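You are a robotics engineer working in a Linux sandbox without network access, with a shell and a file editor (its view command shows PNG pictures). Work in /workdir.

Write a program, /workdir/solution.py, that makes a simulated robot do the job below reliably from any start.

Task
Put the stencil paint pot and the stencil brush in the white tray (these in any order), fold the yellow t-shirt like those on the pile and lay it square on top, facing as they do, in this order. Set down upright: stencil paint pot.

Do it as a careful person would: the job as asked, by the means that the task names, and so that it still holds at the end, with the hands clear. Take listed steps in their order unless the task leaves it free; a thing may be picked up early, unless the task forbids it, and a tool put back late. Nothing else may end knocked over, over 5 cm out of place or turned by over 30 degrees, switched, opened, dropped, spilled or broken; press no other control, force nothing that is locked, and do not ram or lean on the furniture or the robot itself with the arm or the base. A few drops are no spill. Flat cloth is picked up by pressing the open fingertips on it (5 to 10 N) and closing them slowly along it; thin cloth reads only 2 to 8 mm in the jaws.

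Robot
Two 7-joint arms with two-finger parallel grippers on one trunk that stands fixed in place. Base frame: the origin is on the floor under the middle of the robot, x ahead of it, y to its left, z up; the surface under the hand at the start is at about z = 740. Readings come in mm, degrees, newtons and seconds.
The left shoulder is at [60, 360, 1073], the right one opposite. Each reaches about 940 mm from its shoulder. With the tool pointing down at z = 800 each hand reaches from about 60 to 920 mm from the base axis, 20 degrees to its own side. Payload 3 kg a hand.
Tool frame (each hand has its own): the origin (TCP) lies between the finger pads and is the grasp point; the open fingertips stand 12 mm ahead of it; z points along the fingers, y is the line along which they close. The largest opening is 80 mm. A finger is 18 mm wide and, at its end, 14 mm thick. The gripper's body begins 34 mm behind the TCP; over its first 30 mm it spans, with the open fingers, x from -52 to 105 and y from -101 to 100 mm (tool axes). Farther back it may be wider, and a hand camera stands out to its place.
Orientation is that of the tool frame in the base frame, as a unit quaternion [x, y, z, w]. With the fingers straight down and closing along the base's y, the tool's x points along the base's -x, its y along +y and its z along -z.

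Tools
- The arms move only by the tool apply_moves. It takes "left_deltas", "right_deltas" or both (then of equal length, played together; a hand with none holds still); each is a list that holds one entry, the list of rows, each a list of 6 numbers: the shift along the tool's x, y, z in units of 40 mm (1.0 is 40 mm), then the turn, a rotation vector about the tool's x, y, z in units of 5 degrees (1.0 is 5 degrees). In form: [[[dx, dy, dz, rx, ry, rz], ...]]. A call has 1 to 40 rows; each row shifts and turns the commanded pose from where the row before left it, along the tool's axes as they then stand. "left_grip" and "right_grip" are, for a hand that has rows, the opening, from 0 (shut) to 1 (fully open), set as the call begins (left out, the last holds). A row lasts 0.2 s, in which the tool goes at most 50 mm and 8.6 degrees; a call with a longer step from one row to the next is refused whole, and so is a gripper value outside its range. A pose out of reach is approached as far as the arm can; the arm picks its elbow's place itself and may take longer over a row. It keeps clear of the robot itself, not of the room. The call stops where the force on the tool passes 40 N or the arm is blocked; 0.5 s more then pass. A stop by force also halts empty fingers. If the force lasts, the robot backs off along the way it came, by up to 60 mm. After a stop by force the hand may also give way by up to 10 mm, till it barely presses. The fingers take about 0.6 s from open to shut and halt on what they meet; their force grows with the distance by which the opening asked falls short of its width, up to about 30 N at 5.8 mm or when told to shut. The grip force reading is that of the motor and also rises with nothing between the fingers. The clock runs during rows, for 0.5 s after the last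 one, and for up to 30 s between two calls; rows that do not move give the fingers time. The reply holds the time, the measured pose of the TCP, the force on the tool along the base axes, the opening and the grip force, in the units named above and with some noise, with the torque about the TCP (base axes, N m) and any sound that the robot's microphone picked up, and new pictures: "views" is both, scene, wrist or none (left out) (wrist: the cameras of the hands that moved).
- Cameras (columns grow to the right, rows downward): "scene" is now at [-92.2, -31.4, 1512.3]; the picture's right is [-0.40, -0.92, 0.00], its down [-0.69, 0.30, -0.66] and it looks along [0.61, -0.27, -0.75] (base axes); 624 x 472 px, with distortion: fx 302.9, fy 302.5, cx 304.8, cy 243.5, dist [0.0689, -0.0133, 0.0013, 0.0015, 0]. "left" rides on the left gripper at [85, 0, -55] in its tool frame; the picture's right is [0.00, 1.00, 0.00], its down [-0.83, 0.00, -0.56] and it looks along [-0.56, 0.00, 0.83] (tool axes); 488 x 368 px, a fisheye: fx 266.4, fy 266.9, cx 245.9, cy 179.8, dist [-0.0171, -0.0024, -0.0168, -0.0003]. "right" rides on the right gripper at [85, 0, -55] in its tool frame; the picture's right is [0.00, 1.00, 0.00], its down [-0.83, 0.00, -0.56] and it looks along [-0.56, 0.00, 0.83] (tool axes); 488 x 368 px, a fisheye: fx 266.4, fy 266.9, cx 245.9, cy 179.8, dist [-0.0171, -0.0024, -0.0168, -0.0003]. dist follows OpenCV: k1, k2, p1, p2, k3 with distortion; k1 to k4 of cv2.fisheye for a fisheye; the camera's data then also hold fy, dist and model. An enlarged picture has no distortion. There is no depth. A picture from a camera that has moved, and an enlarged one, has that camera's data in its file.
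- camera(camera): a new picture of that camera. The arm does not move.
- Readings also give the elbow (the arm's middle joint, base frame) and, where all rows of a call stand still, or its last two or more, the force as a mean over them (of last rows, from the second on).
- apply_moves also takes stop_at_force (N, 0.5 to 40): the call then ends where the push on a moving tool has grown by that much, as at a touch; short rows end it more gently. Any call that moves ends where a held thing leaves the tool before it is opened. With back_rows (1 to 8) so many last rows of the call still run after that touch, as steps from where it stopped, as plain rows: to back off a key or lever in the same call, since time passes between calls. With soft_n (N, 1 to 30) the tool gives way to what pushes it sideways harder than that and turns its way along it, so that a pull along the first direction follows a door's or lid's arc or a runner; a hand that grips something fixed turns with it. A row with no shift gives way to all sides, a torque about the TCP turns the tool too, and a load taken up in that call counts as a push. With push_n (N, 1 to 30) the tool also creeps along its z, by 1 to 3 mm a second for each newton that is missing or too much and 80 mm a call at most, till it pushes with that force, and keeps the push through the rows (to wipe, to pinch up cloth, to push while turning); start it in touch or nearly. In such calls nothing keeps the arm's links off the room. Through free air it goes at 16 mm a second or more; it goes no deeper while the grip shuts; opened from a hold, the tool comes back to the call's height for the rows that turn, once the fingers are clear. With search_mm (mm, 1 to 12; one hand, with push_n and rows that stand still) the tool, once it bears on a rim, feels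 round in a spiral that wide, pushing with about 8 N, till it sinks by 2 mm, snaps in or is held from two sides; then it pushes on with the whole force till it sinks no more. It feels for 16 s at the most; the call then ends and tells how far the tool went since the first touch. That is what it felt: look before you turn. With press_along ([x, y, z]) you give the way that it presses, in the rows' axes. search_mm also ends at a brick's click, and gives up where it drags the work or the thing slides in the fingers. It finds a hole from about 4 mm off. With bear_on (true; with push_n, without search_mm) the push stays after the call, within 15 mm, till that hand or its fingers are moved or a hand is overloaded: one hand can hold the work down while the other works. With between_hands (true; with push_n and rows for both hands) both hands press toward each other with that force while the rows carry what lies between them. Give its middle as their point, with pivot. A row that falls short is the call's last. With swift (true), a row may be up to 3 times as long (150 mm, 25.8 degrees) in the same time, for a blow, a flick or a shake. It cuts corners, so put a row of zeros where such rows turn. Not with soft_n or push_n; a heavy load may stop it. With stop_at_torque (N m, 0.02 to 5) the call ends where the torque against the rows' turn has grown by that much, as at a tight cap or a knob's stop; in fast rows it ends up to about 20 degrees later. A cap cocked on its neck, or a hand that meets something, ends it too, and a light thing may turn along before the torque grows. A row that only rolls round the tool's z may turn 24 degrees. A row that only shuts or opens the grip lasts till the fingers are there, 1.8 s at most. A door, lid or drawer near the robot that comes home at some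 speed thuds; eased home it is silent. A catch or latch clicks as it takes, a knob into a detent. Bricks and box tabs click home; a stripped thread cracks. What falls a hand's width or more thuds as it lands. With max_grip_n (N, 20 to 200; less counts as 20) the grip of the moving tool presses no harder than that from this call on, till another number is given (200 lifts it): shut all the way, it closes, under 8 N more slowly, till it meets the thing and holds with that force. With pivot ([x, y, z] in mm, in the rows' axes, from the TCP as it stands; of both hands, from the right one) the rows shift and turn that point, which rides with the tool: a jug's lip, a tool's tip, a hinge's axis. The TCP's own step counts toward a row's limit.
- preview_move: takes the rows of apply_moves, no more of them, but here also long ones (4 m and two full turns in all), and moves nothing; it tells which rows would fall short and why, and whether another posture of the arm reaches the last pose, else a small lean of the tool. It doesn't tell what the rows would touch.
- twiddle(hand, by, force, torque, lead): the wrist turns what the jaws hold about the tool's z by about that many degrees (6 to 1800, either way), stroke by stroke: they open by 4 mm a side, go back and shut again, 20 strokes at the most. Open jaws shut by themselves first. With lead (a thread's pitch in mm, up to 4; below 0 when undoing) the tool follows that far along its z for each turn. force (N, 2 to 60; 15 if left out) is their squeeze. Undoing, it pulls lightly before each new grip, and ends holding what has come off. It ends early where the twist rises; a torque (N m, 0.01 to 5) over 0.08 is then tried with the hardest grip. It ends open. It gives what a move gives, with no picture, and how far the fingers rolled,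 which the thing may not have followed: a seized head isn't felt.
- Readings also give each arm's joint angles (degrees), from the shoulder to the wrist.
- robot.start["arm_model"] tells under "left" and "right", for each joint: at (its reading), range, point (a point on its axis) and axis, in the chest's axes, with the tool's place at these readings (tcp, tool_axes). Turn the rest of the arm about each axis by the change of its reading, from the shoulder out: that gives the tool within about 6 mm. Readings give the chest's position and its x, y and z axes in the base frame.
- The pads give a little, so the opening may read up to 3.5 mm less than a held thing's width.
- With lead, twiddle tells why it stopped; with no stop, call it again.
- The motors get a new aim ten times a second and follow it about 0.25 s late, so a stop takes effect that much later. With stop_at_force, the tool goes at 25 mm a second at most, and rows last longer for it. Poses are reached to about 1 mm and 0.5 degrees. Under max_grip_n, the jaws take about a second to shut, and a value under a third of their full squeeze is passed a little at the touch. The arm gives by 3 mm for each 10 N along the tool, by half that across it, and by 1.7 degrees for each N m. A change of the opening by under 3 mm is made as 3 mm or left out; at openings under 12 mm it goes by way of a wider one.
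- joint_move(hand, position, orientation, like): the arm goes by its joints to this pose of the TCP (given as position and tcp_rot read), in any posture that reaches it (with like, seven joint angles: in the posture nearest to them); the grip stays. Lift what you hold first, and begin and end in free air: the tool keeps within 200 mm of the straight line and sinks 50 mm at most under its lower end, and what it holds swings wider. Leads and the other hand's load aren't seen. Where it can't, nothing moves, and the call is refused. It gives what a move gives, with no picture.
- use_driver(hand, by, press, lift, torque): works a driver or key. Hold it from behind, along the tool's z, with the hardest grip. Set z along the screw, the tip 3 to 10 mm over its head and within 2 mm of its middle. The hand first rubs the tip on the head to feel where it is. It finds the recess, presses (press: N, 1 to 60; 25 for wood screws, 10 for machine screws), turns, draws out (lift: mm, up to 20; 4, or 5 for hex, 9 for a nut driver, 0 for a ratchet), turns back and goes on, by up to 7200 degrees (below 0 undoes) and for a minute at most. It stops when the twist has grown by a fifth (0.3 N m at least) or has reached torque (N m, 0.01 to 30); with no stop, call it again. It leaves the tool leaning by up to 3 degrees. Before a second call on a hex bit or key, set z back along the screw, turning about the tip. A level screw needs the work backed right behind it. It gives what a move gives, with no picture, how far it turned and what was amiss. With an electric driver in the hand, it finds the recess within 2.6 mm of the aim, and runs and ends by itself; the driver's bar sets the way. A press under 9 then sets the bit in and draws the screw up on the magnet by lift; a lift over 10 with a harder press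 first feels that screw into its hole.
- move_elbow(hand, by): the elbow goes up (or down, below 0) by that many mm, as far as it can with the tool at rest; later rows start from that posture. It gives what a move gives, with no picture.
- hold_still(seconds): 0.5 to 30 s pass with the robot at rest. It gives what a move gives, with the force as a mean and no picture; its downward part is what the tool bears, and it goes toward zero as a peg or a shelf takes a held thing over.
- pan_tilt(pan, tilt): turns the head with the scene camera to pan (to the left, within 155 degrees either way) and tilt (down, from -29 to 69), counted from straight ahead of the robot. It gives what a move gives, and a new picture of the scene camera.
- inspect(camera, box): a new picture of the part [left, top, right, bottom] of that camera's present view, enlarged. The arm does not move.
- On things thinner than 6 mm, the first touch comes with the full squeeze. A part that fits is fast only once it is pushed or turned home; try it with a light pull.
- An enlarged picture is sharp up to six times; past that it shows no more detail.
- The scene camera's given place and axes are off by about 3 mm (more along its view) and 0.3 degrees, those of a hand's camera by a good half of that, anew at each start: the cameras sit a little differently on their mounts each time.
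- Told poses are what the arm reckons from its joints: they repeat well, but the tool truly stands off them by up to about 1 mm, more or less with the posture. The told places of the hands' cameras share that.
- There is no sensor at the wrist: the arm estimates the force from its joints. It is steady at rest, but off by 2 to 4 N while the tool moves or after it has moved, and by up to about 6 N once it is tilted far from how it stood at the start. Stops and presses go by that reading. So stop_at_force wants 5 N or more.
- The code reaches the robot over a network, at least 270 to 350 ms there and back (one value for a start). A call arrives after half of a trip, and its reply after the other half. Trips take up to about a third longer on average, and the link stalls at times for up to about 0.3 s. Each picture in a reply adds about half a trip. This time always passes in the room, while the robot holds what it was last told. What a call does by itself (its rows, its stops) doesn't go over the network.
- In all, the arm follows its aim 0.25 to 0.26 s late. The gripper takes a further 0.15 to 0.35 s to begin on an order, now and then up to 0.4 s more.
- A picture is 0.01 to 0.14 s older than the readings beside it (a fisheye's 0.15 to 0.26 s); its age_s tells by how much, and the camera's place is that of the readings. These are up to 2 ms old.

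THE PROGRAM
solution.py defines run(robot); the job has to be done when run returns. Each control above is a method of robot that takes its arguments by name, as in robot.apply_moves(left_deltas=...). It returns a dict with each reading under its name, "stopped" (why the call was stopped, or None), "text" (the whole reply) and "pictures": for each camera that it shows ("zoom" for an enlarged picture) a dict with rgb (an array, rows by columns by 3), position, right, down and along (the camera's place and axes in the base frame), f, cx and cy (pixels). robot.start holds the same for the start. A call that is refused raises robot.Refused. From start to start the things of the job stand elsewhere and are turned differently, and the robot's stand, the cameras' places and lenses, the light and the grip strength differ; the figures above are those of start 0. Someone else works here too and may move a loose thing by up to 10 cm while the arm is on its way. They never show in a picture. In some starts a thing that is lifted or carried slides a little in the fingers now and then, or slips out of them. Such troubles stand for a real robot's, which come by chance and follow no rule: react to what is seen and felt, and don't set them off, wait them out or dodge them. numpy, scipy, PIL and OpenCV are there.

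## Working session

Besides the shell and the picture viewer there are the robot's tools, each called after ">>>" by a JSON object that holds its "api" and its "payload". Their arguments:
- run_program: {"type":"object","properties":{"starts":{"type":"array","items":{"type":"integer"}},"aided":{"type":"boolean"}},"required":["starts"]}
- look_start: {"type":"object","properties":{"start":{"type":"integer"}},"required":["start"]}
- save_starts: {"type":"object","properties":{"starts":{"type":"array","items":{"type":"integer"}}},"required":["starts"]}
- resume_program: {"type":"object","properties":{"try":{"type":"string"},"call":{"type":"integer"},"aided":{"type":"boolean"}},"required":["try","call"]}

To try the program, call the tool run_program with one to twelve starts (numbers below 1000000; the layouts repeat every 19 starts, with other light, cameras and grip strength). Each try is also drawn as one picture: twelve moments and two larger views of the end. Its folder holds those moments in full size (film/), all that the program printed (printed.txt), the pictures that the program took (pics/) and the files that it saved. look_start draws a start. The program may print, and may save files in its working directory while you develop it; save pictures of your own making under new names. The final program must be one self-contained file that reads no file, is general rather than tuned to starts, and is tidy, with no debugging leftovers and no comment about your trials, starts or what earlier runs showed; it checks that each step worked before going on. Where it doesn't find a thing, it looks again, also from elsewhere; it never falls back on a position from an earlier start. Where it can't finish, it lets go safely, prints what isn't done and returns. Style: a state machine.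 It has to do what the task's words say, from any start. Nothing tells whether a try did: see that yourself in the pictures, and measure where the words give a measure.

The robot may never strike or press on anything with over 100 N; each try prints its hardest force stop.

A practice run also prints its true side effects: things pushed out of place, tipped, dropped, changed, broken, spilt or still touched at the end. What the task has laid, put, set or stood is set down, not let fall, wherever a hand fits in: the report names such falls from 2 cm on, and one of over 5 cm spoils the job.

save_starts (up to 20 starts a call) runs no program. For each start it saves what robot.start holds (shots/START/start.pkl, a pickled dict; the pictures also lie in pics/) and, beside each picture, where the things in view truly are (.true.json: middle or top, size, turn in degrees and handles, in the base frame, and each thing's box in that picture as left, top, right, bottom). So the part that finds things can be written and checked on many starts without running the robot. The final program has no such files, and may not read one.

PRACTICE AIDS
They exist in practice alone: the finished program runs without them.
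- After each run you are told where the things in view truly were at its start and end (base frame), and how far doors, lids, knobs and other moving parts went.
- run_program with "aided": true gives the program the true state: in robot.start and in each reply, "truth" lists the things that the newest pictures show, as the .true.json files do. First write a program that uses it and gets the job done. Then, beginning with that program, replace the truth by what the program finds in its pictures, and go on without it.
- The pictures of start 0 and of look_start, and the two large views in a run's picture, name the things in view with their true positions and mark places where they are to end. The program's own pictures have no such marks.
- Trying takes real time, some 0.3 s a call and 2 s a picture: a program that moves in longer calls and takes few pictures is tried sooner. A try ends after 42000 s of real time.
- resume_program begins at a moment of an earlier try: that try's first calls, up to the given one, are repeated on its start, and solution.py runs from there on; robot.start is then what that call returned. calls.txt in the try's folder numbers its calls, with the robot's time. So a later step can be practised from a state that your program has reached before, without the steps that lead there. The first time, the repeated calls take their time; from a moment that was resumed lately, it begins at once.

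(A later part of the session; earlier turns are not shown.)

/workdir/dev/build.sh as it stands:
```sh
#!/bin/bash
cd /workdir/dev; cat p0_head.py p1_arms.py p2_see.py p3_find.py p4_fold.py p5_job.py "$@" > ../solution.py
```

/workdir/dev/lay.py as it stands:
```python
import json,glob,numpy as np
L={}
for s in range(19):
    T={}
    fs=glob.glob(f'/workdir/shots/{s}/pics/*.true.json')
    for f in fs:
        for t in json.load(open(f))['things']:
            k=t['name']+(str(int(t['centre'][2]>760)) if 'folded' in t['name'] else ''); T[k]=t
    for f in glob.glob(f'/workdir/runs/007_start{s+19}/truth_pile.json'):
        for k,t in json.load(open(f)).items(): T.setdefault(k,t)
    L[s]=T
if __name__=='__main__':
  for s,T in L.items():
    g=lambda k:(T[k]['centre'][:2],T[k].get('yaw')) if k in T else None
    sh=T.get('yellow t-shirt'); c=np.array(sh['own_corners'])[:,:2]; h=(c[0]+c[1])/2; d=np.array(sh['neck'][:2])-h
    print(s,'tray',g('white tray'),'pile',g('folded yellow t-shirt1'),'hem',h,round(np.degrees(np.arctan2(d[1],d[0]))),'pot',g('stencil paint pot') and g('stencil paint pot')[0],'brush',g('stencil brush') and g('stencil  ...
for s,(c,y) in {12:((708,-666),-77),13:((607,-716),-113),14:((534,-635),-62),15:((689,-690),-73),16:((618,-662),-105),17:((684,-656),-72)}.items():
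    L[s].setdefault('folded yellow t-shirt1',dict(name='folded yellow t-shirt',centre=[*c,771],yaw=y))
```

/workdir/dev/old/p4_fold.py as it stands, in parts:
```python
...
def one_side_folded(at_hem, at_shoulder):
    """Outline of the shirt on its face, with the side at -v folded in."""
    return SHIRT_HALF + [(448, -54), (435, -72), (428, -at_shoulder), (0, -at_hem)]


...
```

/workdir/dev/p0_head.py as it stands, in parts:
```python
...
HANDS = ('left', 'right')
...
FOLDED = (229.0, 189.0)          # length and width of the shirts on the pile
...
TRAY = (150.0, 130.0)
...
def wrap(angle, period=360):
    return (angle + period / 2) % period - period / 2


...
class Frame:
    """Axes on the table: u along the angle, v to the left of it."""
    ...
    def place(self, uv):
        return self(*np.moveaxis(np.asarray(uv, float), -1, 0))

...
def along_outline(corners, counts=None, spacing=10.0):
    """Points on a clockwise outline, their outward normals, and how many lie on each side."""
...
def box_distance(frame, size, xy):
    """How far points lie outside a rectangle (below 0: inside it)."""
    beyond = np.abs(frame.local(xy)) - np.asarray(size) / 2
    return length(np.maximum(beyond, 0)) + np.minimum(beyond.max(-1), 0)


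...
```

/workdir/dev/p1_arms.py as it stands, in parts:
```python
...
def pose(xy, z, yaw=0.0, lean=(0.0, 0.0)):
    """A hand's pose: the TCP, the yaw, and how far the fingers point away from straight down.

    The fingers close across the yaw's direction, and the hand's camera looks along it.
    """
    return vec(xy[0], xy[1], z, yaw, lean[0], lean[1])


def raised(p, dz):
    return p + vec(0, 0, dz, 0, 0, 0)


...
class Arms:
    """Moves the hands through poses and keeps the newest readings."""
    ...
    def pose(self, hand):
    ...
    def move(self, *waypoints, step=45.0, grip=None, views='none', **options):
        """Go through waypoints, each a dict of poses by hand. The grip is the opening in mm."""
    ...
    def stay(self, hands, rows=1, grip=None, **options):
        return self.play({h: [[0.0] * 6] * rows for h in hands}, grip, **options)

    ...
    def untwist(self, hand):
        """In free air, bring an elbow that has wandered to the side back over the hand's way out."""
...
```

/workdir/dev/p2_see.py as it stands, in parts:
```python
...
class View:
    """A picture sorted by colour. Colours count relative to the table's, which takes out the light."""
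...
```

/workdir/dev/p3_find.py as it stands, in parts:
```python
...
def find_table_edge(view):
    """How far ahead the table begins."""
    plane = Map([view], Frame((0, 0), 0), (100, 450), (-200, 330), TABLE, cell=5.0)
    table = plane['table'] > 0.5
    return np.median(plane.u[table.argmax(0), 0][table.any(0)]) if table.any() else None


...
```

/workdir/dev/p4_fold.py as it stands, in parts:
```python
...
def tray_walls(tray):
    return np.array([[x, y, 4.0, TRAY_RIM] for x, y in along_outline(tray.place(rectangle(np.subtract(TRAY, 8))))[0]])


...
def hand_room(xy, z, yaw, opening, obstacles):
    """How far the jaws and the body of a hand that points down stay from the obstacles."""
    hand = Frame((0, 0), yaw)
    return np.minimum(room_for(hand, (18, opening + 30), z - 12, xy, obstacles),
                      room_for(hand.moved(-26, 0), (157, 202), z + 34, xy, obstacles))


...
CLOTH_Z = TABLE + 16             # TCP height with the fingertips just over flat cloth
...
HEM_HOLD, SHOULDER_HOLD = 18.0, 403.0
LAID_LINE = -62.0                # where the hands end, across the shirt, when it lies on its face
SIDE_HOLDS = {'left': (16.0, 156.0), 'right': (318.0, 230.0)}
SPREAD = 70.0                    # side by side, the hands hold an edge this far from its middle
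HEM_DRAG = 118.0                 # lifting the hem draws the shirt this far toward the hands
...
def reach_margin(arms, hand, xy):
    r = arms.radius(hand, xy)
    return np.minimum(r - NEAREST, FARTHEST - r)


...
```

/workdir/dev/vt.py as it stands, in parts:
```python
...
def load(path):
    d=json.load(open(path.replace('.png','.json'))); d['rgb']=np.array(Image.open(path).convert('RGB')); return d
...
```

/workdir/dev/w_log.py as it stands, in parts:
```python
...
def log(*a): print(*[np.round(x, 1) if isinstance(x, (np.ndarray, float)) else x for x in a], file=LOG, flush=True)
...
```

View /tmp/m.png

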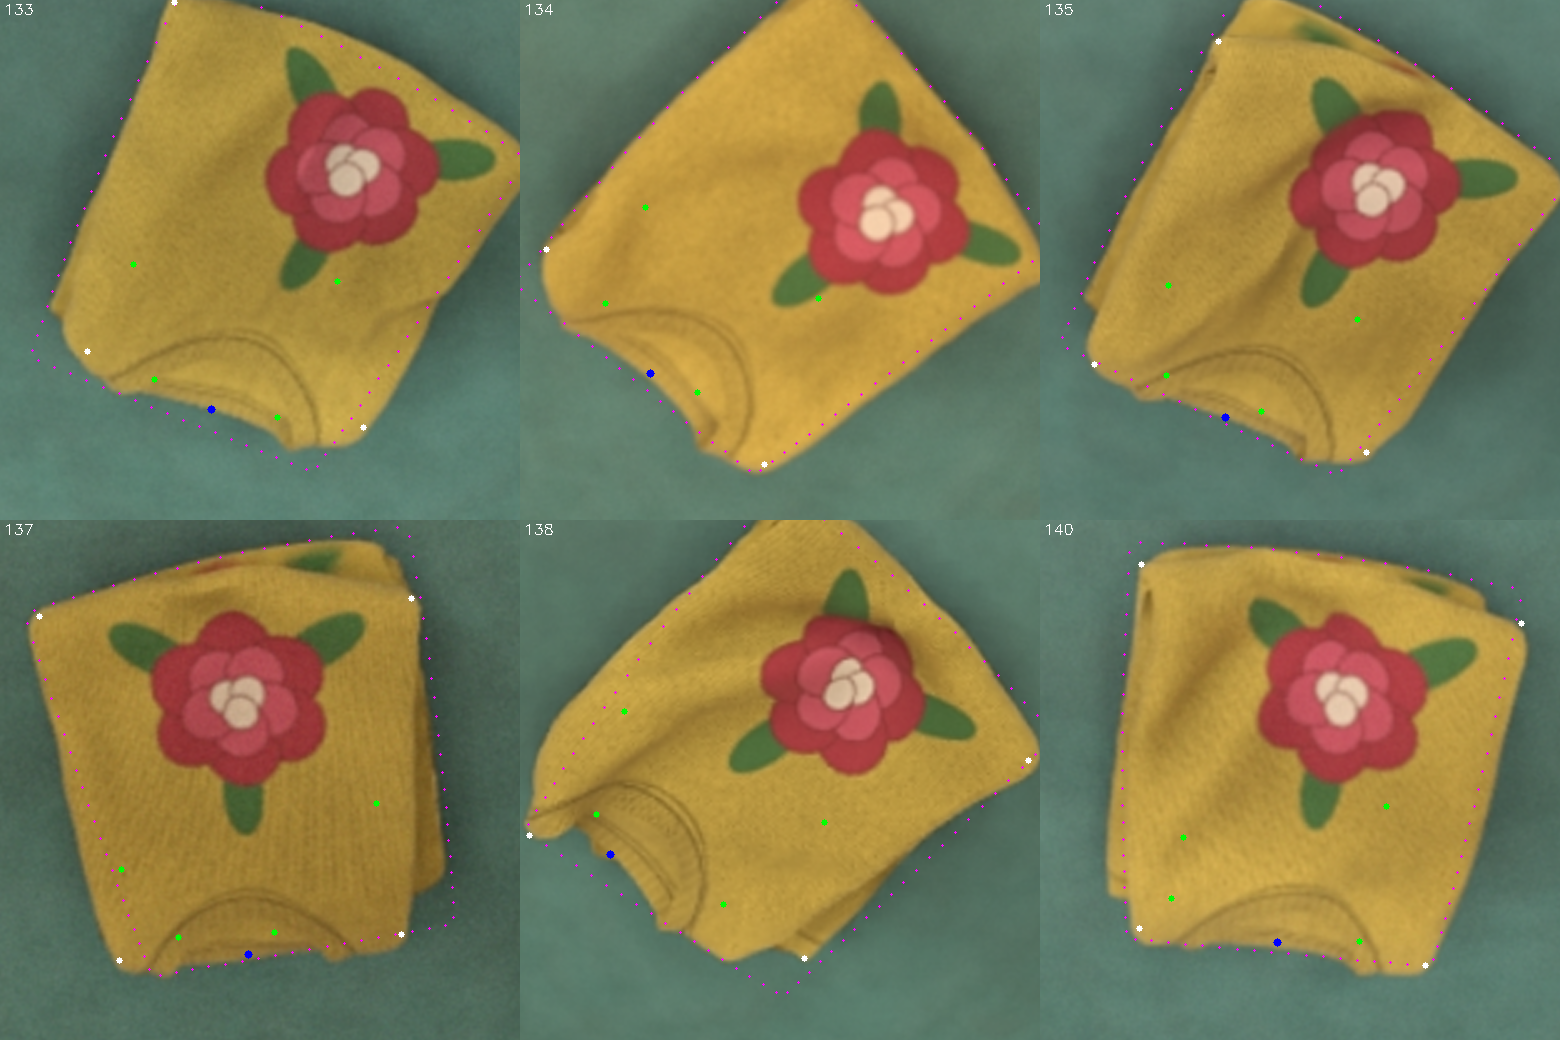

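```bash
cd /workdir/dev; cp p4_fold.py old/p4_025.py; cp p5_job.py old/p5_025.py
cat > t29.py <<'E'
from vt import *
from lay import L
import pickle
class R: pass
def margins_for(arms,pile,tray,obstacles,table_edge,angle,origins):
    holds = [('left', HEM_HOLD, LAID_LINE), ('right', SHOULDER_HOLD, LAID_LINE),
             ('left', *SIDE_HOLDS['left']), ('right', *SIDE_HOLDS['right']), ('right', 325, -30),
             ('left', 10, SPREAD), ('right', 10, -SPREAD), ('right', 225 - HEM_DRAG, 0),
             ('left', 410 - HEM_DRAG, SPREAD), ('right', 410 - HEM_DRAG, -SPREAD)]
    cloth = along_outline(one_side_folded(95, 95), spacing=30)[0]
    axes = Frame((0, 0), angle); edge = origins[:, None] + axes.place(cloth)
    m = [reach_margin(arms, h, origins + axes(u, v)) for h, u, v in holds]
    m += [box_distance(pile, FOLDED, edge).min(1) - 30, box_distance(tray, TRAY, edge).min(1) - 25, edge[..., 0].min(1) - table_edge - 20]
    ob=np.r_[tray_walls(tray),obstacles]
    m += [hand_room(origins + axes(*SIDE_HOLDS[h]), CLOTH_Z, angle + turn, 52, ob) - 15 for h, turn in (('left', 0), ('right', 180))]
    m += [hand_room(origins + axes(u, SPREAD), CLOTH_Z, angle - 90, 42, ob)-10 for u in (10,)]
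    return np.array(m)
names='lA rA lB rB rB2 lH rH rMid lEnd rEnd pile tray edge lBroom rBroom lHroom'.split()
origins = np.stack(np.meshgrid(np.arange(250, 620, 10), np.arange(-250, 320, 10)), -1).reshape(-1, 2)
for k in range(19):
    r=R(); r.start=pickle.load(open(f'/workdir/shots/{k}/start.pkl','rb')); a=Arms(r)
    t=L[k]['folded yellow t-shirt1']; P=Frame(t['centre'][:2],wrap(t['yaw']+90)); t=L[k]['white tray']; T=Frame(t['centre'][:2],t['yaw'])
    ob=np.array([[*(T.origin+(5,-30)),21,796],[*(T.origin+(0,48)),13,828]])
    te=find_table_edge(View(r.start['pictures']['scene'])) or 230
    out=f'{k} tray {T.origin.round()} edge {te:.0f}'
    for ang in (-65,-55,-45):
        m=margins_for(a,P,T,ob,te,ang,origins); i=m.min(0).argmax(); o=np.argsort(m[:,i])[:3]
        out+=f' | {ang} {origins[i]} {m[:,i].min():.0f} '+','.join(names[j] for j in o)
    print(out)
E
python3 t29.py; grep -h "^FIT A" ../runs/02[15]_*/log.txt | tr '\n' ' '
cat > x_air.py <<'E'
def run(robot):
    a = Arms(robot)
    V = [(-55, 0, 0, 0), (-55, -10, 10, 0), (-55, -15, 5, 0), (-55, 0, 15, 0), (-55, -8, 8, 6), (-55, 10, -10, 0), (-45, 0, 0, 0), (-55, -15, 15, 0), (-62, -12, 12, 0)]
    j = (START // 19) % 3
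    for ang, ll, rl, aside in V[3*j:3*j+3]:
        strip = Frame((400, 50), ang); log('variant', ang, ll, rl, aside)
        def hold(u, z, spread=72, k=1, lean=0):
            return dict(left=pose(strip(u, spread), z, strip.angle - 90, -(k*ll or lean) * strip.u - k * aside * strip.v),
                        right=pose(strip(u, -spread), z, strip.angle + 90, -(k*rl or lean) * strip.u))
        try:
            a.move(dict(left=pose(strip(50, 0), 1020, strip.angle), right=pose(strip(390, 0), 1020, strip.angle + 180)), grip=36)
            for h in HANDS: a.untwist(h)
            a.move(dict(left=hold(6, 880, 110)['left'], right=hold(200, 900)['right']), hold(6, 840, 78), hold(6, 772, 70, 0))
            a.stay(HANDS, 15)
            a.move(hold(10, 790, k=0.3), hold(10, 815), step=28)
            a.move(*[hold(u, CLOTH_Z + dz) for u, dz in ((10, 205), (60, 200), (120, 175))], step=28)
            end = 415 - 118
            a.move(hold(end - 95, CLOTH_Z + 140), hold(end - 35, CLOTH_Z + 80, lean=5), hold(end, CLOTH_Z + 24, lean=10), step=28)
            a.stay(HANDS, 5); a.move(hold(end + 30, CLOTH_Z + 18, lean=10), step=15)
        except Setback as e: log('SETBACK', e)
        p = a.pose('right'); a.move(dict(right=raised(p, 40)), dict(right=pose(p[:2] - 130 * strip.v, 950, p[3])))
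        a.move(dict(left=raised(a.pose('left'), 150))); a.untwist('left'); a.untwist('right')
E
./build.sh w_log.py x_air.py
```

```text
0 tray [755.  33.] edge 215 | -65 [410  50] 16 tray,rEnd,lEnd | -55 [380  10] 6 rBroom,lEnd,rH | -45 [390 -20] -17 tray,rBroom,lEnd
1 tray [764. 139.] edge 215 | -65 [420  90] 31 lA,rB,lEnd | -55 [380  50] 36 rB,lEnd,rEnd | -45 [370  20] 10 rH,rBroom,rB
2 tray [802. 236.] edge 210 | -65 [420  90] 31 lA,rB,lEnd | -55 [380  50] 36 rB,lEnd,rEnd | -45 [350  50] 20 rB,rH,lH
3 tray [819. 114.] edge 210 | -65 [420  90] 31 lA,rB,lEnd | -55 [370  50] 30 rEnd,rBroom,rH | -45 [340  40] 6 rBroom,rH,tray
4 tray [805. 196.] edge 215 | -65 [420  90] 31 lA,rB,lEnd | -55 [380  50] 36 rB,lEnd,rEnd | -45 [350  50] 20 rB,rH,lH
5 tray [725. 159.] edge 265 | -65 [410  90] 23 lBroom,lA,rEnd | -55 [390  50] 27 rB,lEnd,edge | -45 [360  40] 16 rB,edge,rH
6 tray [731.  85.] edge 220 | -65 [410  60] 19 rEnd,tray,lEnd | -55 [370  40] 26 rH,rEnd,rBroom | -45 [380  10] 9 rH,rBroom,rB
7 tray [799. 147.] edge 215 | -65 [420  90] 31 lA,rB,rEnd | -55 [380  50] 36 rB,lEnd,rEnd | -45 [360  30] 10 rBroom,rH,rB
8 tray [739.  60.] edge 260 | -65 [410  70] 19 tray,rEnd,lEnd | -55 [380  30] 20 tray,rBroom,lEnd | -45 [390   0] -6 tray,rBroom,lEnd
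9 tray [711. 219.] edge 215 | -65 [410  80] 25 rEnd,lBroom,lA | -55 [380  50] 36 rB,lEnd,rEnd | -45 [350  50] 21 rB,rH,lH
10 tray [725. 143.] edge 225 | -65 [410  90] 24 lA,lBroom,rEnd | -55 [380  50] 36 rB,lEnd,rEnd | -45 [360  40] 16 rB,rH,rBroom
11 tray [767. 199.] edge 210 | -65 [420  90] 31 lA,rB,lEnd | -55 [380  50] 36 rB,lEnd,rEnd | -45 [350  50] 21 rB,rH,lH
12 tray [719. 193.] edge 210 | -65 [410  80] 25 rEnd,lBroom,lA | -55 [380  50] 36 rB,lEnd,rEnd | -45 [350  50] 21 rB,rH,lH
13 tray [683. 113.] edge 215 | -65 [390  80] 6 rEnd,tray,lBroom | -55 [370  40] 20 tray,rH,rEnd | -45 [340  40] 6 tray,rH,rBroom
14 tray [681. 295.] edge 220 | -65 [420  80] 26 lBroom,lEnd,rEnd | -55 [380  50] 36 rB,lEnd,rEnd | -45 [350  50] 21 rB,rH,lH
15 tray [826. 153.] edge 215 | -65 [420  90] 31 lA,rB,lEnd | -55 [380  50] 36 rB,lEnd,rEnd | -45 [350  50] 21 rB,rH,rBroom
16 tray [646. 127.] edge 265 | -65 [370 100] -13 lBroom,lA,tray | -55 [360  30] 6 edge,lBroom,rH | -45 [340  30] -1 edge,rH,tray
17 tray [744. 296.] edge 215 | -65 [420  90] 31 lA,rB,lEnd | -55 [380  50] 36 rB,lEnd,rEnd | -45 [350  50] 20 rB,rH,lH
18 tray [774. 205.] edge 220 | -65 [420  90] 31 lA,rB,lEnd | -55 [380  50] 36 rB,lEnd,rEnd | -45 [350  50] 20 rB,rH,lH
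FIT A [400.6  45.4] -61.6 FIT A [384.6  41. ] -56.7 FIT A [385.7  35.7] -56.4 FIT A [378.6  30.5] -53.3 FIT A [376.2  28.2] -53.2 FIT A [396.   46.8] -54.8 FIT A [383.   39.7] -55.9 FIT A [387.1  32.7] -55.4 FIT A [388.1  36.6] -55.1 FIT A [390.1  34.4] -55.4 FIT A [392.7  34.4] -55.1 FIT A [390.   33.9] -55.3 FIT A [387.5  36.1] -56.2 FIT A [372.9  38.5] -53.4 FIT A [380.   34.1] -54.9 FIT A [382.   35.3] -55.8 FIT A [384.5  45.9] -58.1 FIT A [387.3  36.4] -56.1 FIT A [391.8  36.6] -56.6 FIT A [395.3  46.2] -60.7 FIT A [383.1  36.7] -55.9 FIT A [387.8  36.8] -54.9 FIT A [386.7  36.5] -55.4 FIT A [380.1  39.8] -55.6 
```

>>> {"api": "run_program", "payload": {"starts": [7,26,45], "aided": true}}

```text
start 7: the program ran to its end; ended at 95 s after 32 calls; force stops 0; side effects: none; picture: runs/026_start7/film.png
truly, at the start (base frame, mm): stencil paint pot middle [657.0, 348.0, 766.0], turned 115.0 degrees; white tray inside top [799.0, 147.0, 744.0], turned 121.0 degrees; stencil brush middle [608.0, 134.0, 782.0], turned 122.0 degrees; yellow t-shirt middle [626.0, -244.0, 742.0], its own corners (two of the hem, then the upper outer ends) [[379.0, -102.0, 742.0], [413.0, -434.0, 742.0], [766.0, -483.0, 743.0], [714.0, 19.0, 743.0]], the middle of its top edge [828.0, -223.0, 742.0], 100% lying open; white tray middle [799.0, 147.0, 760.0], turned 121.0 degrees
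truly, at the end (base frame, mm): stencil paint pot middle [657.0, 348.0, 766.0], turned 115.0 degrees; white tray inside top [799.0, 147.0, 744.0], turned 121.0 degrees; stencil brush middle [608.0, 134.0, 782.0], turned 122.0 degrees; yellow t-shirt middle [626.0, -244.0, 742.0], its own corners (two of the hem, then the upper outer ends) [[379.0, -102.0, 742.0], [413.0, -434.0, 742.0], [766.0, -483.0, 743.0], [714.0, 19.0, 743.0]], the middle of its top edge [828.0, -223.0, 742.0], 100% lying open; folded yellow t-shirt middle [524.0, -647.0, 771.0], turned -83.0 degrees; folded yellow t-shirt middle [536.0, -638.0, 750.0], turned -86.0 degrees; white tray middle [799.0, 147.0, 760.0], turned 121.0 degrees

start 26: the program ran to its end; ended at 94 s after 30 calls; force stops 0; side effects: none; picture: runs/026_start26/film.png
truly, at the start (base frame, mm): stencil paint pot middle [657.0, 348.0, 766.0], turned 115.0 degrees; white tray inside top [799.0, 147.0, 744.0], turned 121.0 degrees; stencil brush middle [608.0, 134.0, 782.0], turned 122.0 degrees; yellow t-shirt middle [626.0, -244.0, 742.0], its own corners (two of the hem, then the upper outer ends) [[379.0, -102.0, 742.0], [413.0, -434.0, 742.0], [766.0, -483.0, 743.0], [714.0, 19.0, 743.0]], the middle of its top edge [828.0, -223.0, 742.0], 100% lying open; white tray middle [799.0, 147.0, 760.0], turned 121.0 degrees
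truly, at the end (base frame, mm): stencil paint pot middle [657.0, 348.0, 766.0], turned 115.0 degrees; white tray inside top [799.0, 147.0, 744.0], turned 121.0 degrees; stencil brush middle [608.0, 134.0, 782.0], turned 122.0 degrees; yellow t-shirt middle [626.0, -244.0, 742.0], its own corners (two of the hem, then the upper outer ends) [[379.0, -102.0, 742.0], [413.0, -434.0, 742.0], [766.0, -483.0, 743.0], [714.0, 19.0, 743.0]], the middle of its top edge [828.0, -223.0, 742.0], 100% lying open; white tray middle [799.0, 147.0, 760.0], turned 121.0 degrees

start 45: the program ran to its end; ended at 97 s after 33 calls; force stops 0; side effects: none; picture: runs/026_start45/film.png
truly, at the start (base frame, mm): stencil paint pot middle [657.0, 348.0, 766.0], turned 115.0 degrees; white tray inside top [799.0, 147.0, 744.0], turned 121.0 degrees; stencil brush middle [608.0, 134.0, 782.0], turned 122.0 degrees; yellow t-shirt middle [626.0, -244.0, 742.0], its own corners (two of the hem, then the upper outer ends) [[379.0, -102.0, 742.0], [413.0, -434.0, 742.0], [766.0, -483.0, 743.0], [714.0, 19.0, 743.0]], the middle of its top edge [828.0, -223.0, 742.0], 100% lying open; white tray middle [799.0, 147.0, 760.0], turned 121.0 degrees
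truly, at the end (base frame, mm): stencil paint pot middle [657.0, 348.0, 766.0], turned 115.0 degrees; white tray inside top [799.0, 147.0, 744.0], turned 121.0 degrees; stencil brush middle [608.0, 134.0, 782.0], turned 122.0 degrees; yellow t-shirt middle [626.0, -244.0, 742.0], its own corners (two of the hem, then the upper outer ends) [[379.0, -102.0, 742.0], [413.0, -434.0, 742.0], [766.0, -483.0, 743.0], [714.0, 19.0, 743.0]], the middle of its top edge [828.0, -223.0, 742.0], 100% lying open; folded yellow t-shirt middle [524.0, -647.0, 771.0], turned -83.0 degrees; folded yellow t-shirt middle [536.0, -638.0, 750.0], turned -86.0 degrees; white tray middle [799.0, 147.0, 760.0], turned 121.0 degrees
```

```bash
cd /workdir/runs; cat 026_*/log.txt | grep -v "^ *[0-9]* joint" | python3 -c "
import sys,re
for l in sys.stdin:
    if l.startswith('variant'): print('\n'+l.strip(),end=': ')
    elif 'NOTE' in l or 'SETB' in l: print('!'+l.strip()[-60:],end=' ')
    else:
        q=dict(re.findall(r'\| ([lr]) [^|]*? q \[([^\]]*)\]',l))
        if len(q)==2: print('L',q['l'].split()[1:3],'R',q['r'].split()[2],q['r'].split()[4],end=' | ')
" | tr -d "'"
```

```text
variant -55 0 15 0: L [-3, 20] R 10 56 | L [27, 18] R 3 15 | L [27, 18] R 3 14 | L [21, 24] R 30 16 | L [21, 32] R 25 41 | L [84, 73] R 25 27 | ! would meet the other arm; short by 12.0 mm and 0.0 degrees) !SETBACK a hand fell short of its pose 
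variant -55 -8 8 6: L [-4, 20] R -7 56 | L [27, 18] R 0 14 | L [27, 18] R -1 14 | L [23, 34] R 13 17 | L [30, 60] R 6 38 | L [68, 39] R -1 22 | L [67, 39] R -1 22 | L [82, 56] R -2 23 | 
variant -55 10 -10 0: L [-3, -5] R -12 55 | L [40, 48] R 9 15 | L [40, 48] R 9 15 | L [43, 61] R 2 26 | L [60, 79] R -3 40 | L [84, 87] R -10 26 | ! would meet the other arm; short by 16.0 mm and 0.0 degrees) !SETBACK a hand fell short of its pose 
variant -45 0 0 0: L [-3, 20] R 11 60 | L [25, 10] R 11 15 | L [25, 10] R 11 15 | L [18, 13] R 16 20 | L [30, 58] R 14 38 | L [82, 58] R 14 28 | L [82, 58] R 14 28 | L [88, 68] R 13 30 | 
variant -55 -15 15 0: L [-3, 11] R 12 56 | L [27, 18] R 4 15 | L [27, 18] R 4 15 | L [21, 25] R 32 16 | L [20, 47] R 28 41 | L [61, 28] R 15 26 | L [61, 28] R 15 26 | L [67, 28] R 14 28 | 
variant -62 -12 12 0: L [-4, -6] R 6 54 | L [29, 24] R 5 15 | L [29, 24] R 5 15 | L [24, 31] R 28 14 | L [18, 35] R 24 37 | L [61, 27] R 13 19 | L [61, 27] R 13 19 | L [71, 38] R 12 20 | 
variant -55 0 0 0: L [-3, 20] R 5 56 | L [28, 22] R 13 16 | L [28, 22] R 13 16 | L [22, 30] R 19 21 | L [32, 59] R 18 37 | L [80, 60] R 16 22 | ! would meet the other arm; short by 13.0 mm and 0.0 degrees) L [80, 60] R 16 22 | L [87, 71] R 15 23 | ! would meet the other arm; short by 14.0 mm and 3.0 degrees) !SETBACK a hand fell short of its pose 
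variant -55 -10 10 0: L [-3, 9] R 10 55 | L [27, 19] R 8 15 | L [27, 19] R 7 15 | L [21, 24] R 26 17 | L [20, 41] R 22 38 | L [61, 26] R 11 23 | L [61, 26] R 11 22 | L [72, 36] R 10 24 | 
variant -55 -15 5 0: L [-3, -1] R 4 56 | L [27, 17] R 8 14 | L [27, 17] R 8 14 | L [21, 25] R 20 18 | L [15, 25] R 17 38 | L [57, 14] R 7 19 | L [57, 14] R 7 19 | L [64, 17] R 6 20 | 
```

```bash
cd /workdir; ls; ls dev dev/old
```

```text
dev
pics
runs
shots
solution.py
start0
tab.py
dev:
build.sh
e1.py
e10.py
e2.py
e3.py
e4.py
e5.py
e6.py
e7.py
e8.py
e9.py
h_items.py
h_tip.py
h_tip2.py
kin.py
lay.py
lg.sh
lib0.py
lib1.py
mk.sh
mock.py
mont.py
old
oview.py
p0_head.py
p1_arms.py
p2_see.py
p3_find.py
p4_fold.py
p5_job.py
plan0.py
reach.py
rep.py
st.py
sum.sh
t1.py
t10.py
t11.py
t12.py
t13.py
t14.py
t15.py
t16.py
t17.py
t18.py
t19.py
t2.py
t20.py
t21.py
t22.py
t23.py
t24.py
t25.py
t26.py
t27.py
t28.py
t29.py
t3.py
t4.py
t5.py
t6.py
t7.py
t8.py
t9.py
tow0.py
vis0.py
vt.py
w_log.py
x1.py
x_air.py

dev/old:
p0_head.py
p1_021.py
p1_arms.py
p2_see.py
p3_find.py
p4_021.py
p4_025.py
p4_fold.py
p5_021.py
p5_025.py
plan0.py
sol_021.py
```

```bash
cd /workdir/dev; cat p0_head.py p1_arms.py
```

```text
"""Put the paint pot and the brush in the tray, fold the t-shirt and lay it on the pile.

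The shirt is lifted along one fold line and laid down on its face, which folds that side in.
The other side and then the hem are folded over it. The right hand takes the folded shirt by its
lower edge, turns it over and draws it onto the pile from the far side, so that the collar ends there.
Lengths are in mm, angles in degrees, forces in N; places are in the base frame.
"""
import copy

import cv2
import numpy as np
from scipy import ndimage, optimize
from scipy.interpolate import CubicHermiteSpline
from scipy.spatial.transform import Rotation

TABLE = 740.0
OPEN = 80.0
HANDS = ('left', 'right')

# The flat shirt: u runs from the hem to the collar, v to the left. One half, from the hem round.
SHIRT_HALF = [(0, 166), (260, 167), (250, 205), (340, 259), (400, 160), (435, 72), (448, 54), (433, 0)]
SHIRT_LENGTH = 448.0
FOLDED = (229.0, 189.0)          # length and width of the shirts on the pile
PILE_TOP = TABLE + 42
TRAY = (150.0, 130.0)
TRAY_RIM = TABLE + 40
TRAY_FLOOR = TABLE + 4


class Trouble(Exception):
    """The job cannot go on."""


class Setback(Exception):
    """A step went wrong; the hands let go, and it is begun again with a fresh look."""


# ---------------------------------------------------------------- geometry

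def vec(*values):
    return np.array(values, float)


def heading(angle):
    return vec(np.cos(np.radians(angle)), np.sin(np.radians(angle)))


def bearing(v):
    return float(np.degrees(np.arctan2(v[1], v[0])))


def unit(v):
    return v / max(length(v), 1e-9)


def wrap(angle, period=360):
    return (angle + period / 2) % period - period / 2


def length(v):
    return np.linalg.norm(v, axis=-1)


def at_height(xy, z):
    xy = np.asarray(xy, float)
    return np.concatenate([xy, np.full(xy.shape[:-1] + (1,), z)], -1)


class Frame:
    """Axes on the table: u along the angle, v to the left of it."""

    def __init__(self, origin, angle):
        self.origin, self.angle = np.array(origin, float), float(angle)
        self.u, self.v = heading(angle), heading(angle + 90)

    def __call__(self, u, v):
        return self.origin + np.multiply.outer(u, self.u) + np.multiply.outer(v, self.v)

    def place(self, uv):
        return self(*np.moveaxis(np.asarray(uv, float), -1, 0))

    def local(self, xy):
        return (np.asarray(xy, float) - self.origin) @ np.array([self.u, self.v]).T

    def moved(self, u, v, turn=0.0):
        return Frame(self(u, v), self.angle + turn)

    def toward(self, other, share):
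        return Frame(self.origin + share * (other.origin - self.origin),
                     self.angle + share * wrap(other.angle - self.angle))

    def near(self, other, distance, turn, period=360):
        return length(other.origin - self.origin) < distance and abs(wrap(other.angle - self.angle, period)) < turn


def mirrored(half):
    return [(u, -v) for u, v in reversed(half)]


def rectangle(size):
    a, b = size[0] / 2, size[1] / 2
    return [(-a, b), (a, b), (a, -b), (-a, -b)]


def rounded(size, cut=7):
    a, b = size[0] / 2, size[1] / 2
    half = [(-a, b - cut), (cut - a, b), (a - cut, b), (a, b - cut)]
    return half + mirrored(half)


def along_outline(corners, counts=None, spacing=10.0):
    """Points on a clockwise outline, their outward normals, and how many lie on each side."""
    starts = np.asarray(corners, float)
    sides = np.roll(starts, -1, 0) - starts
    if counts is None:
        counts = np.maximum(1, length(sides) // spacing).astype(int)
    side = np.repeat(np.arange(len(starts)), counts)
    share = np.concatenate([(np.arange(n) + 0.5) / n for n in counts])
    normals = sides[:, ::-1] * (-1, 1) / np.maximum(length(sides), 1e-6)[:, None]
    return starts[side] + share[:, None] * sides[side], normals[side], counts


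def box_distance(frame, size, xy):
    """How far points lie outside a rectangle (below 0: inside it)."""
    beyond = np.abs(frame.local(xy)) - np.asarray(size) / 2
    return length(np.maximum(beyond, 0)) + np.minimum(beyond.max(-1), 0)


SHIRT = SHIRT_HALF + mirrored(SHIRT_HALF[:-1])


# ---------------------------------------------------------------- arms

FINGERS_DOWN = np.diag([-1.0, 1.0, -1.0])
UPPER_ARM, FOREARM, HAND_LENGTH, WRIST_OFFSET = 326.6, 392.7, 207.0, 88.0
LONGEST_STRETCH, LEAST_WRIST_BEND = 704.0, 5.0


def pose(xy, z, yaw=0.0, lean=(0.0, 0.0)):
    """A hand's pose: the TCP, the yaw, and how far the fingers point away from straight down.

    The fingers close across the yaw's direction, and the hand's camera looks along it.
    """
    return vec(xy[0], xy[1], z, yaw, lean[0], lean[1])


def raised(p, dz):
    return p + vec(0, 0, dz, 0, 0, 0)


def lean_matrix(lean):
    return Rotation.from_rotvec(np.radians([lean[1], -lean[0], 0])).as_matrix()


def tool_axes(p):
    return lean_matrix(p[4:]) @ Rotation.from_euler('z', p[3], degrees=True).as_matrix() @ FINGERS_DOWN


def row_between(a, b):
    axes = tool_axes(a)
    turn = Rotation.from_matrix(axes.T @ tool_axes(b)).as_rotvec()
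    return np.r_[axes.T @ (b[:3] - a[:3]) / 40, np.degrees(turn) / 5]


class Arms:
    """Moves the hands through poses and keeps the newest readings."""

    def __init__(self, robot):
        self.robot = robot
        self.state = dict(robot.start)
        chest = np.array(self.state['chest position'])
        self.shoulder = {h: chest + self.state['arm_model'][h]['point'][0] for h in HANDS}
        self.pressed_in = {h: np.zeros(3) for h in HANDS}

    def call(self, name, **arguments):
        reply = getattr(self.robot, name)(**arguments)
        self.state.update(reply)
        return reply

    def gap(self, hand):
        return self.state[hand + '_finger_gap']

    def radius(self, hand, xy):
        return length(np.asarray(xy) - self.shoulder[hand][:2])

    def outward(self, hand, xy):
        return unit(xy - self.shoulder[hand][:2])

    def pose(self, hand):
        position = np.array(self.state[hand + '_position'], float)
        axes = Rotation.from_quat(self.state[hand + '_tcp_rot']).as_matrix()
        fingers = axes[:, 2]
        sideways = max(length(fingers[:2]), 1e-9)
        lean = fingers[:2] / sideways * np.degrees(np.arctan2(sideways, -fingers[2]))
        yaw = bearing((lean_matrix(lean).T @ axes @ FINGERS_DOWN)[:, 0])
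        middle = self.easiest_yaw(hand, position[:2])
        return np.r_[position, middle + wrap(yaw - middle), lean]

    def easiest_yaw(self, hand, xy):
        """The yaw in the middle of the last joint's range."""
        return bearing(self.outward(hand, xy)) + (45 if hand == 'right' else -45)

    def within_reach(self, hand, p):
        """The pose, leant just enough that the arm is not stretched nor its wrist straight."""
        outward = self.outward(hand, p[:2])
        extra = np.arange(-40, 60, 0.25)
        lean = np.radians(p[4:] @ outward + extra)
        r = self.radius(hand, p[:2]) - HAND_LENGTH * np.sin(lean) - WRIST_OFFSET * np.cos(lean)
        z = p[2] - self.shoulder[hand][2] + HAND_LENGTH * np.cos(lean) - WRIST_OFFSET * np.sin(lean)
        stretch = np.hypot(r, z)
        cosine = (FOREARM ** 2 + stretch ** 2 - UPPER_ARM ** 2) / (2 * FOREARM * stretch)
        bend = np.degrees(np.arctan2(z, r) - np.arccos(np.clip(cosine, -1, 1)) - lean) + 78
        fault = np.maximum(stretch - LONGEST_STRETCH, 0) + np.maximum(LEAST_WRIST_BEND - bend, 0)
        return p + np.r_[0, 0, 0, 0, outward * extra[np.argmin(10 * fault + np.abs(extra))]]

    def steps(self, start, end, step):
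        """Poses, one for each row, that take the hands straight from one waypoint to the next."""
        count = max(1, *(int(np.ceil(length(end[h][:3] - start[h][:3]) / step)) for h in end))
        while True:
            steps = [{h: self.within_reach(h, start[h] + share * (end[h] - start[h])) for h in end}
                     for share in np.arange(1, count + 1) / count]
            turn = max(5 * length(row_between(a[h], b[h])[3:]) for a, b in zip([start] + steps, steps) for h in end)
            if turn <= 8.0 or count > 200:
                return steps
            count = max(count + 1, int(count * min(turn / 8.0, 1.5)))

    def move(self, *waypoints, step=45.0, grip=None, views='none', **options):
        """Go through waypoints, each a dict of poses by hand. The grip is the opening in mm."""
        hands = list(waypoints[0])
        path = [{h: self.pose(h) + np.r_[self.pressed_in[h], 0, 0, 0] for h in hands}]
        for waypoint in waypoints:
            path += self.steps(path[-1], {h: self.within_reach(h, waypoint[h]) for h in hands}, step)
        if views != 'none':     # pictures are older than the readings, so the hands come to rest first
            path += path[-1:] * 2
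        goal = path[-1]
        while True:
            rows = {h: [row_between(a[h], b[h]).tolist() for a, b in zip(path, path[1:41])] for h in hands}
            path = path[40:]
            reply = self.play(rows, grip, views='none' if len(path) > 1 else views, **options)
            if reply['stopped'] or len(path) <= 1:
                break
        if not reply['stopped'] and max(length(self.pose(h)[:3] - goal[h][:3]) for h in hands) > 25:
            raise Setback('a hand fell short of its pose')
        return reply

    def stay(self, hands, rows=1, grip=None, **options):
        return self.play({h: [[0.0] * 6] * rows for h in hands}, grip, **options)

    def play(self, rows, grip, **options):
        for h in rows:
            options[h + '_deltas'] = [rows[h]]
            if grip is not None:
                options[h + '_grip'] = grip / OPEN
        reply = self.call('apply_moves', **options)
        for h in rows:      # the arm gives 0.3 mm for each newton that it pushes with
            self.pressed_in[h] = tool_axes(self.pose(h))[:, 2] * 0.3 * options.get('push_n', 0)
        if reply['stopped'] and 'left the tool' not in reply['stopped'] and 'stop_at_force' not in options:
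            raise Setback('the arm was ' + reply['stopped'])
        return reply

    def untwist(self, hand):
        """In free air, bring an elbow that has wandered to the side back over the hand's way out."""
        joints = self.state[hand + '_joint angles']
        if abs(joints[2]) < 25:
            return
        p = self.pose(hand)
        side = 1 if hand == 'right' else -1
        way = bearing(self.outward(hand, p[:2]))
        like = [side * way, joints[1], 0.0, joints[3], 0.0, joints[5], side * float(way - p[3])]
        try:
            self.call('joint_move', hand=hand, position=p[:3].tolist(),
                      orientation=list(self.state[hand + '_tcp_rot']), like=like)
        except self.robot.Refused:
            pass
```

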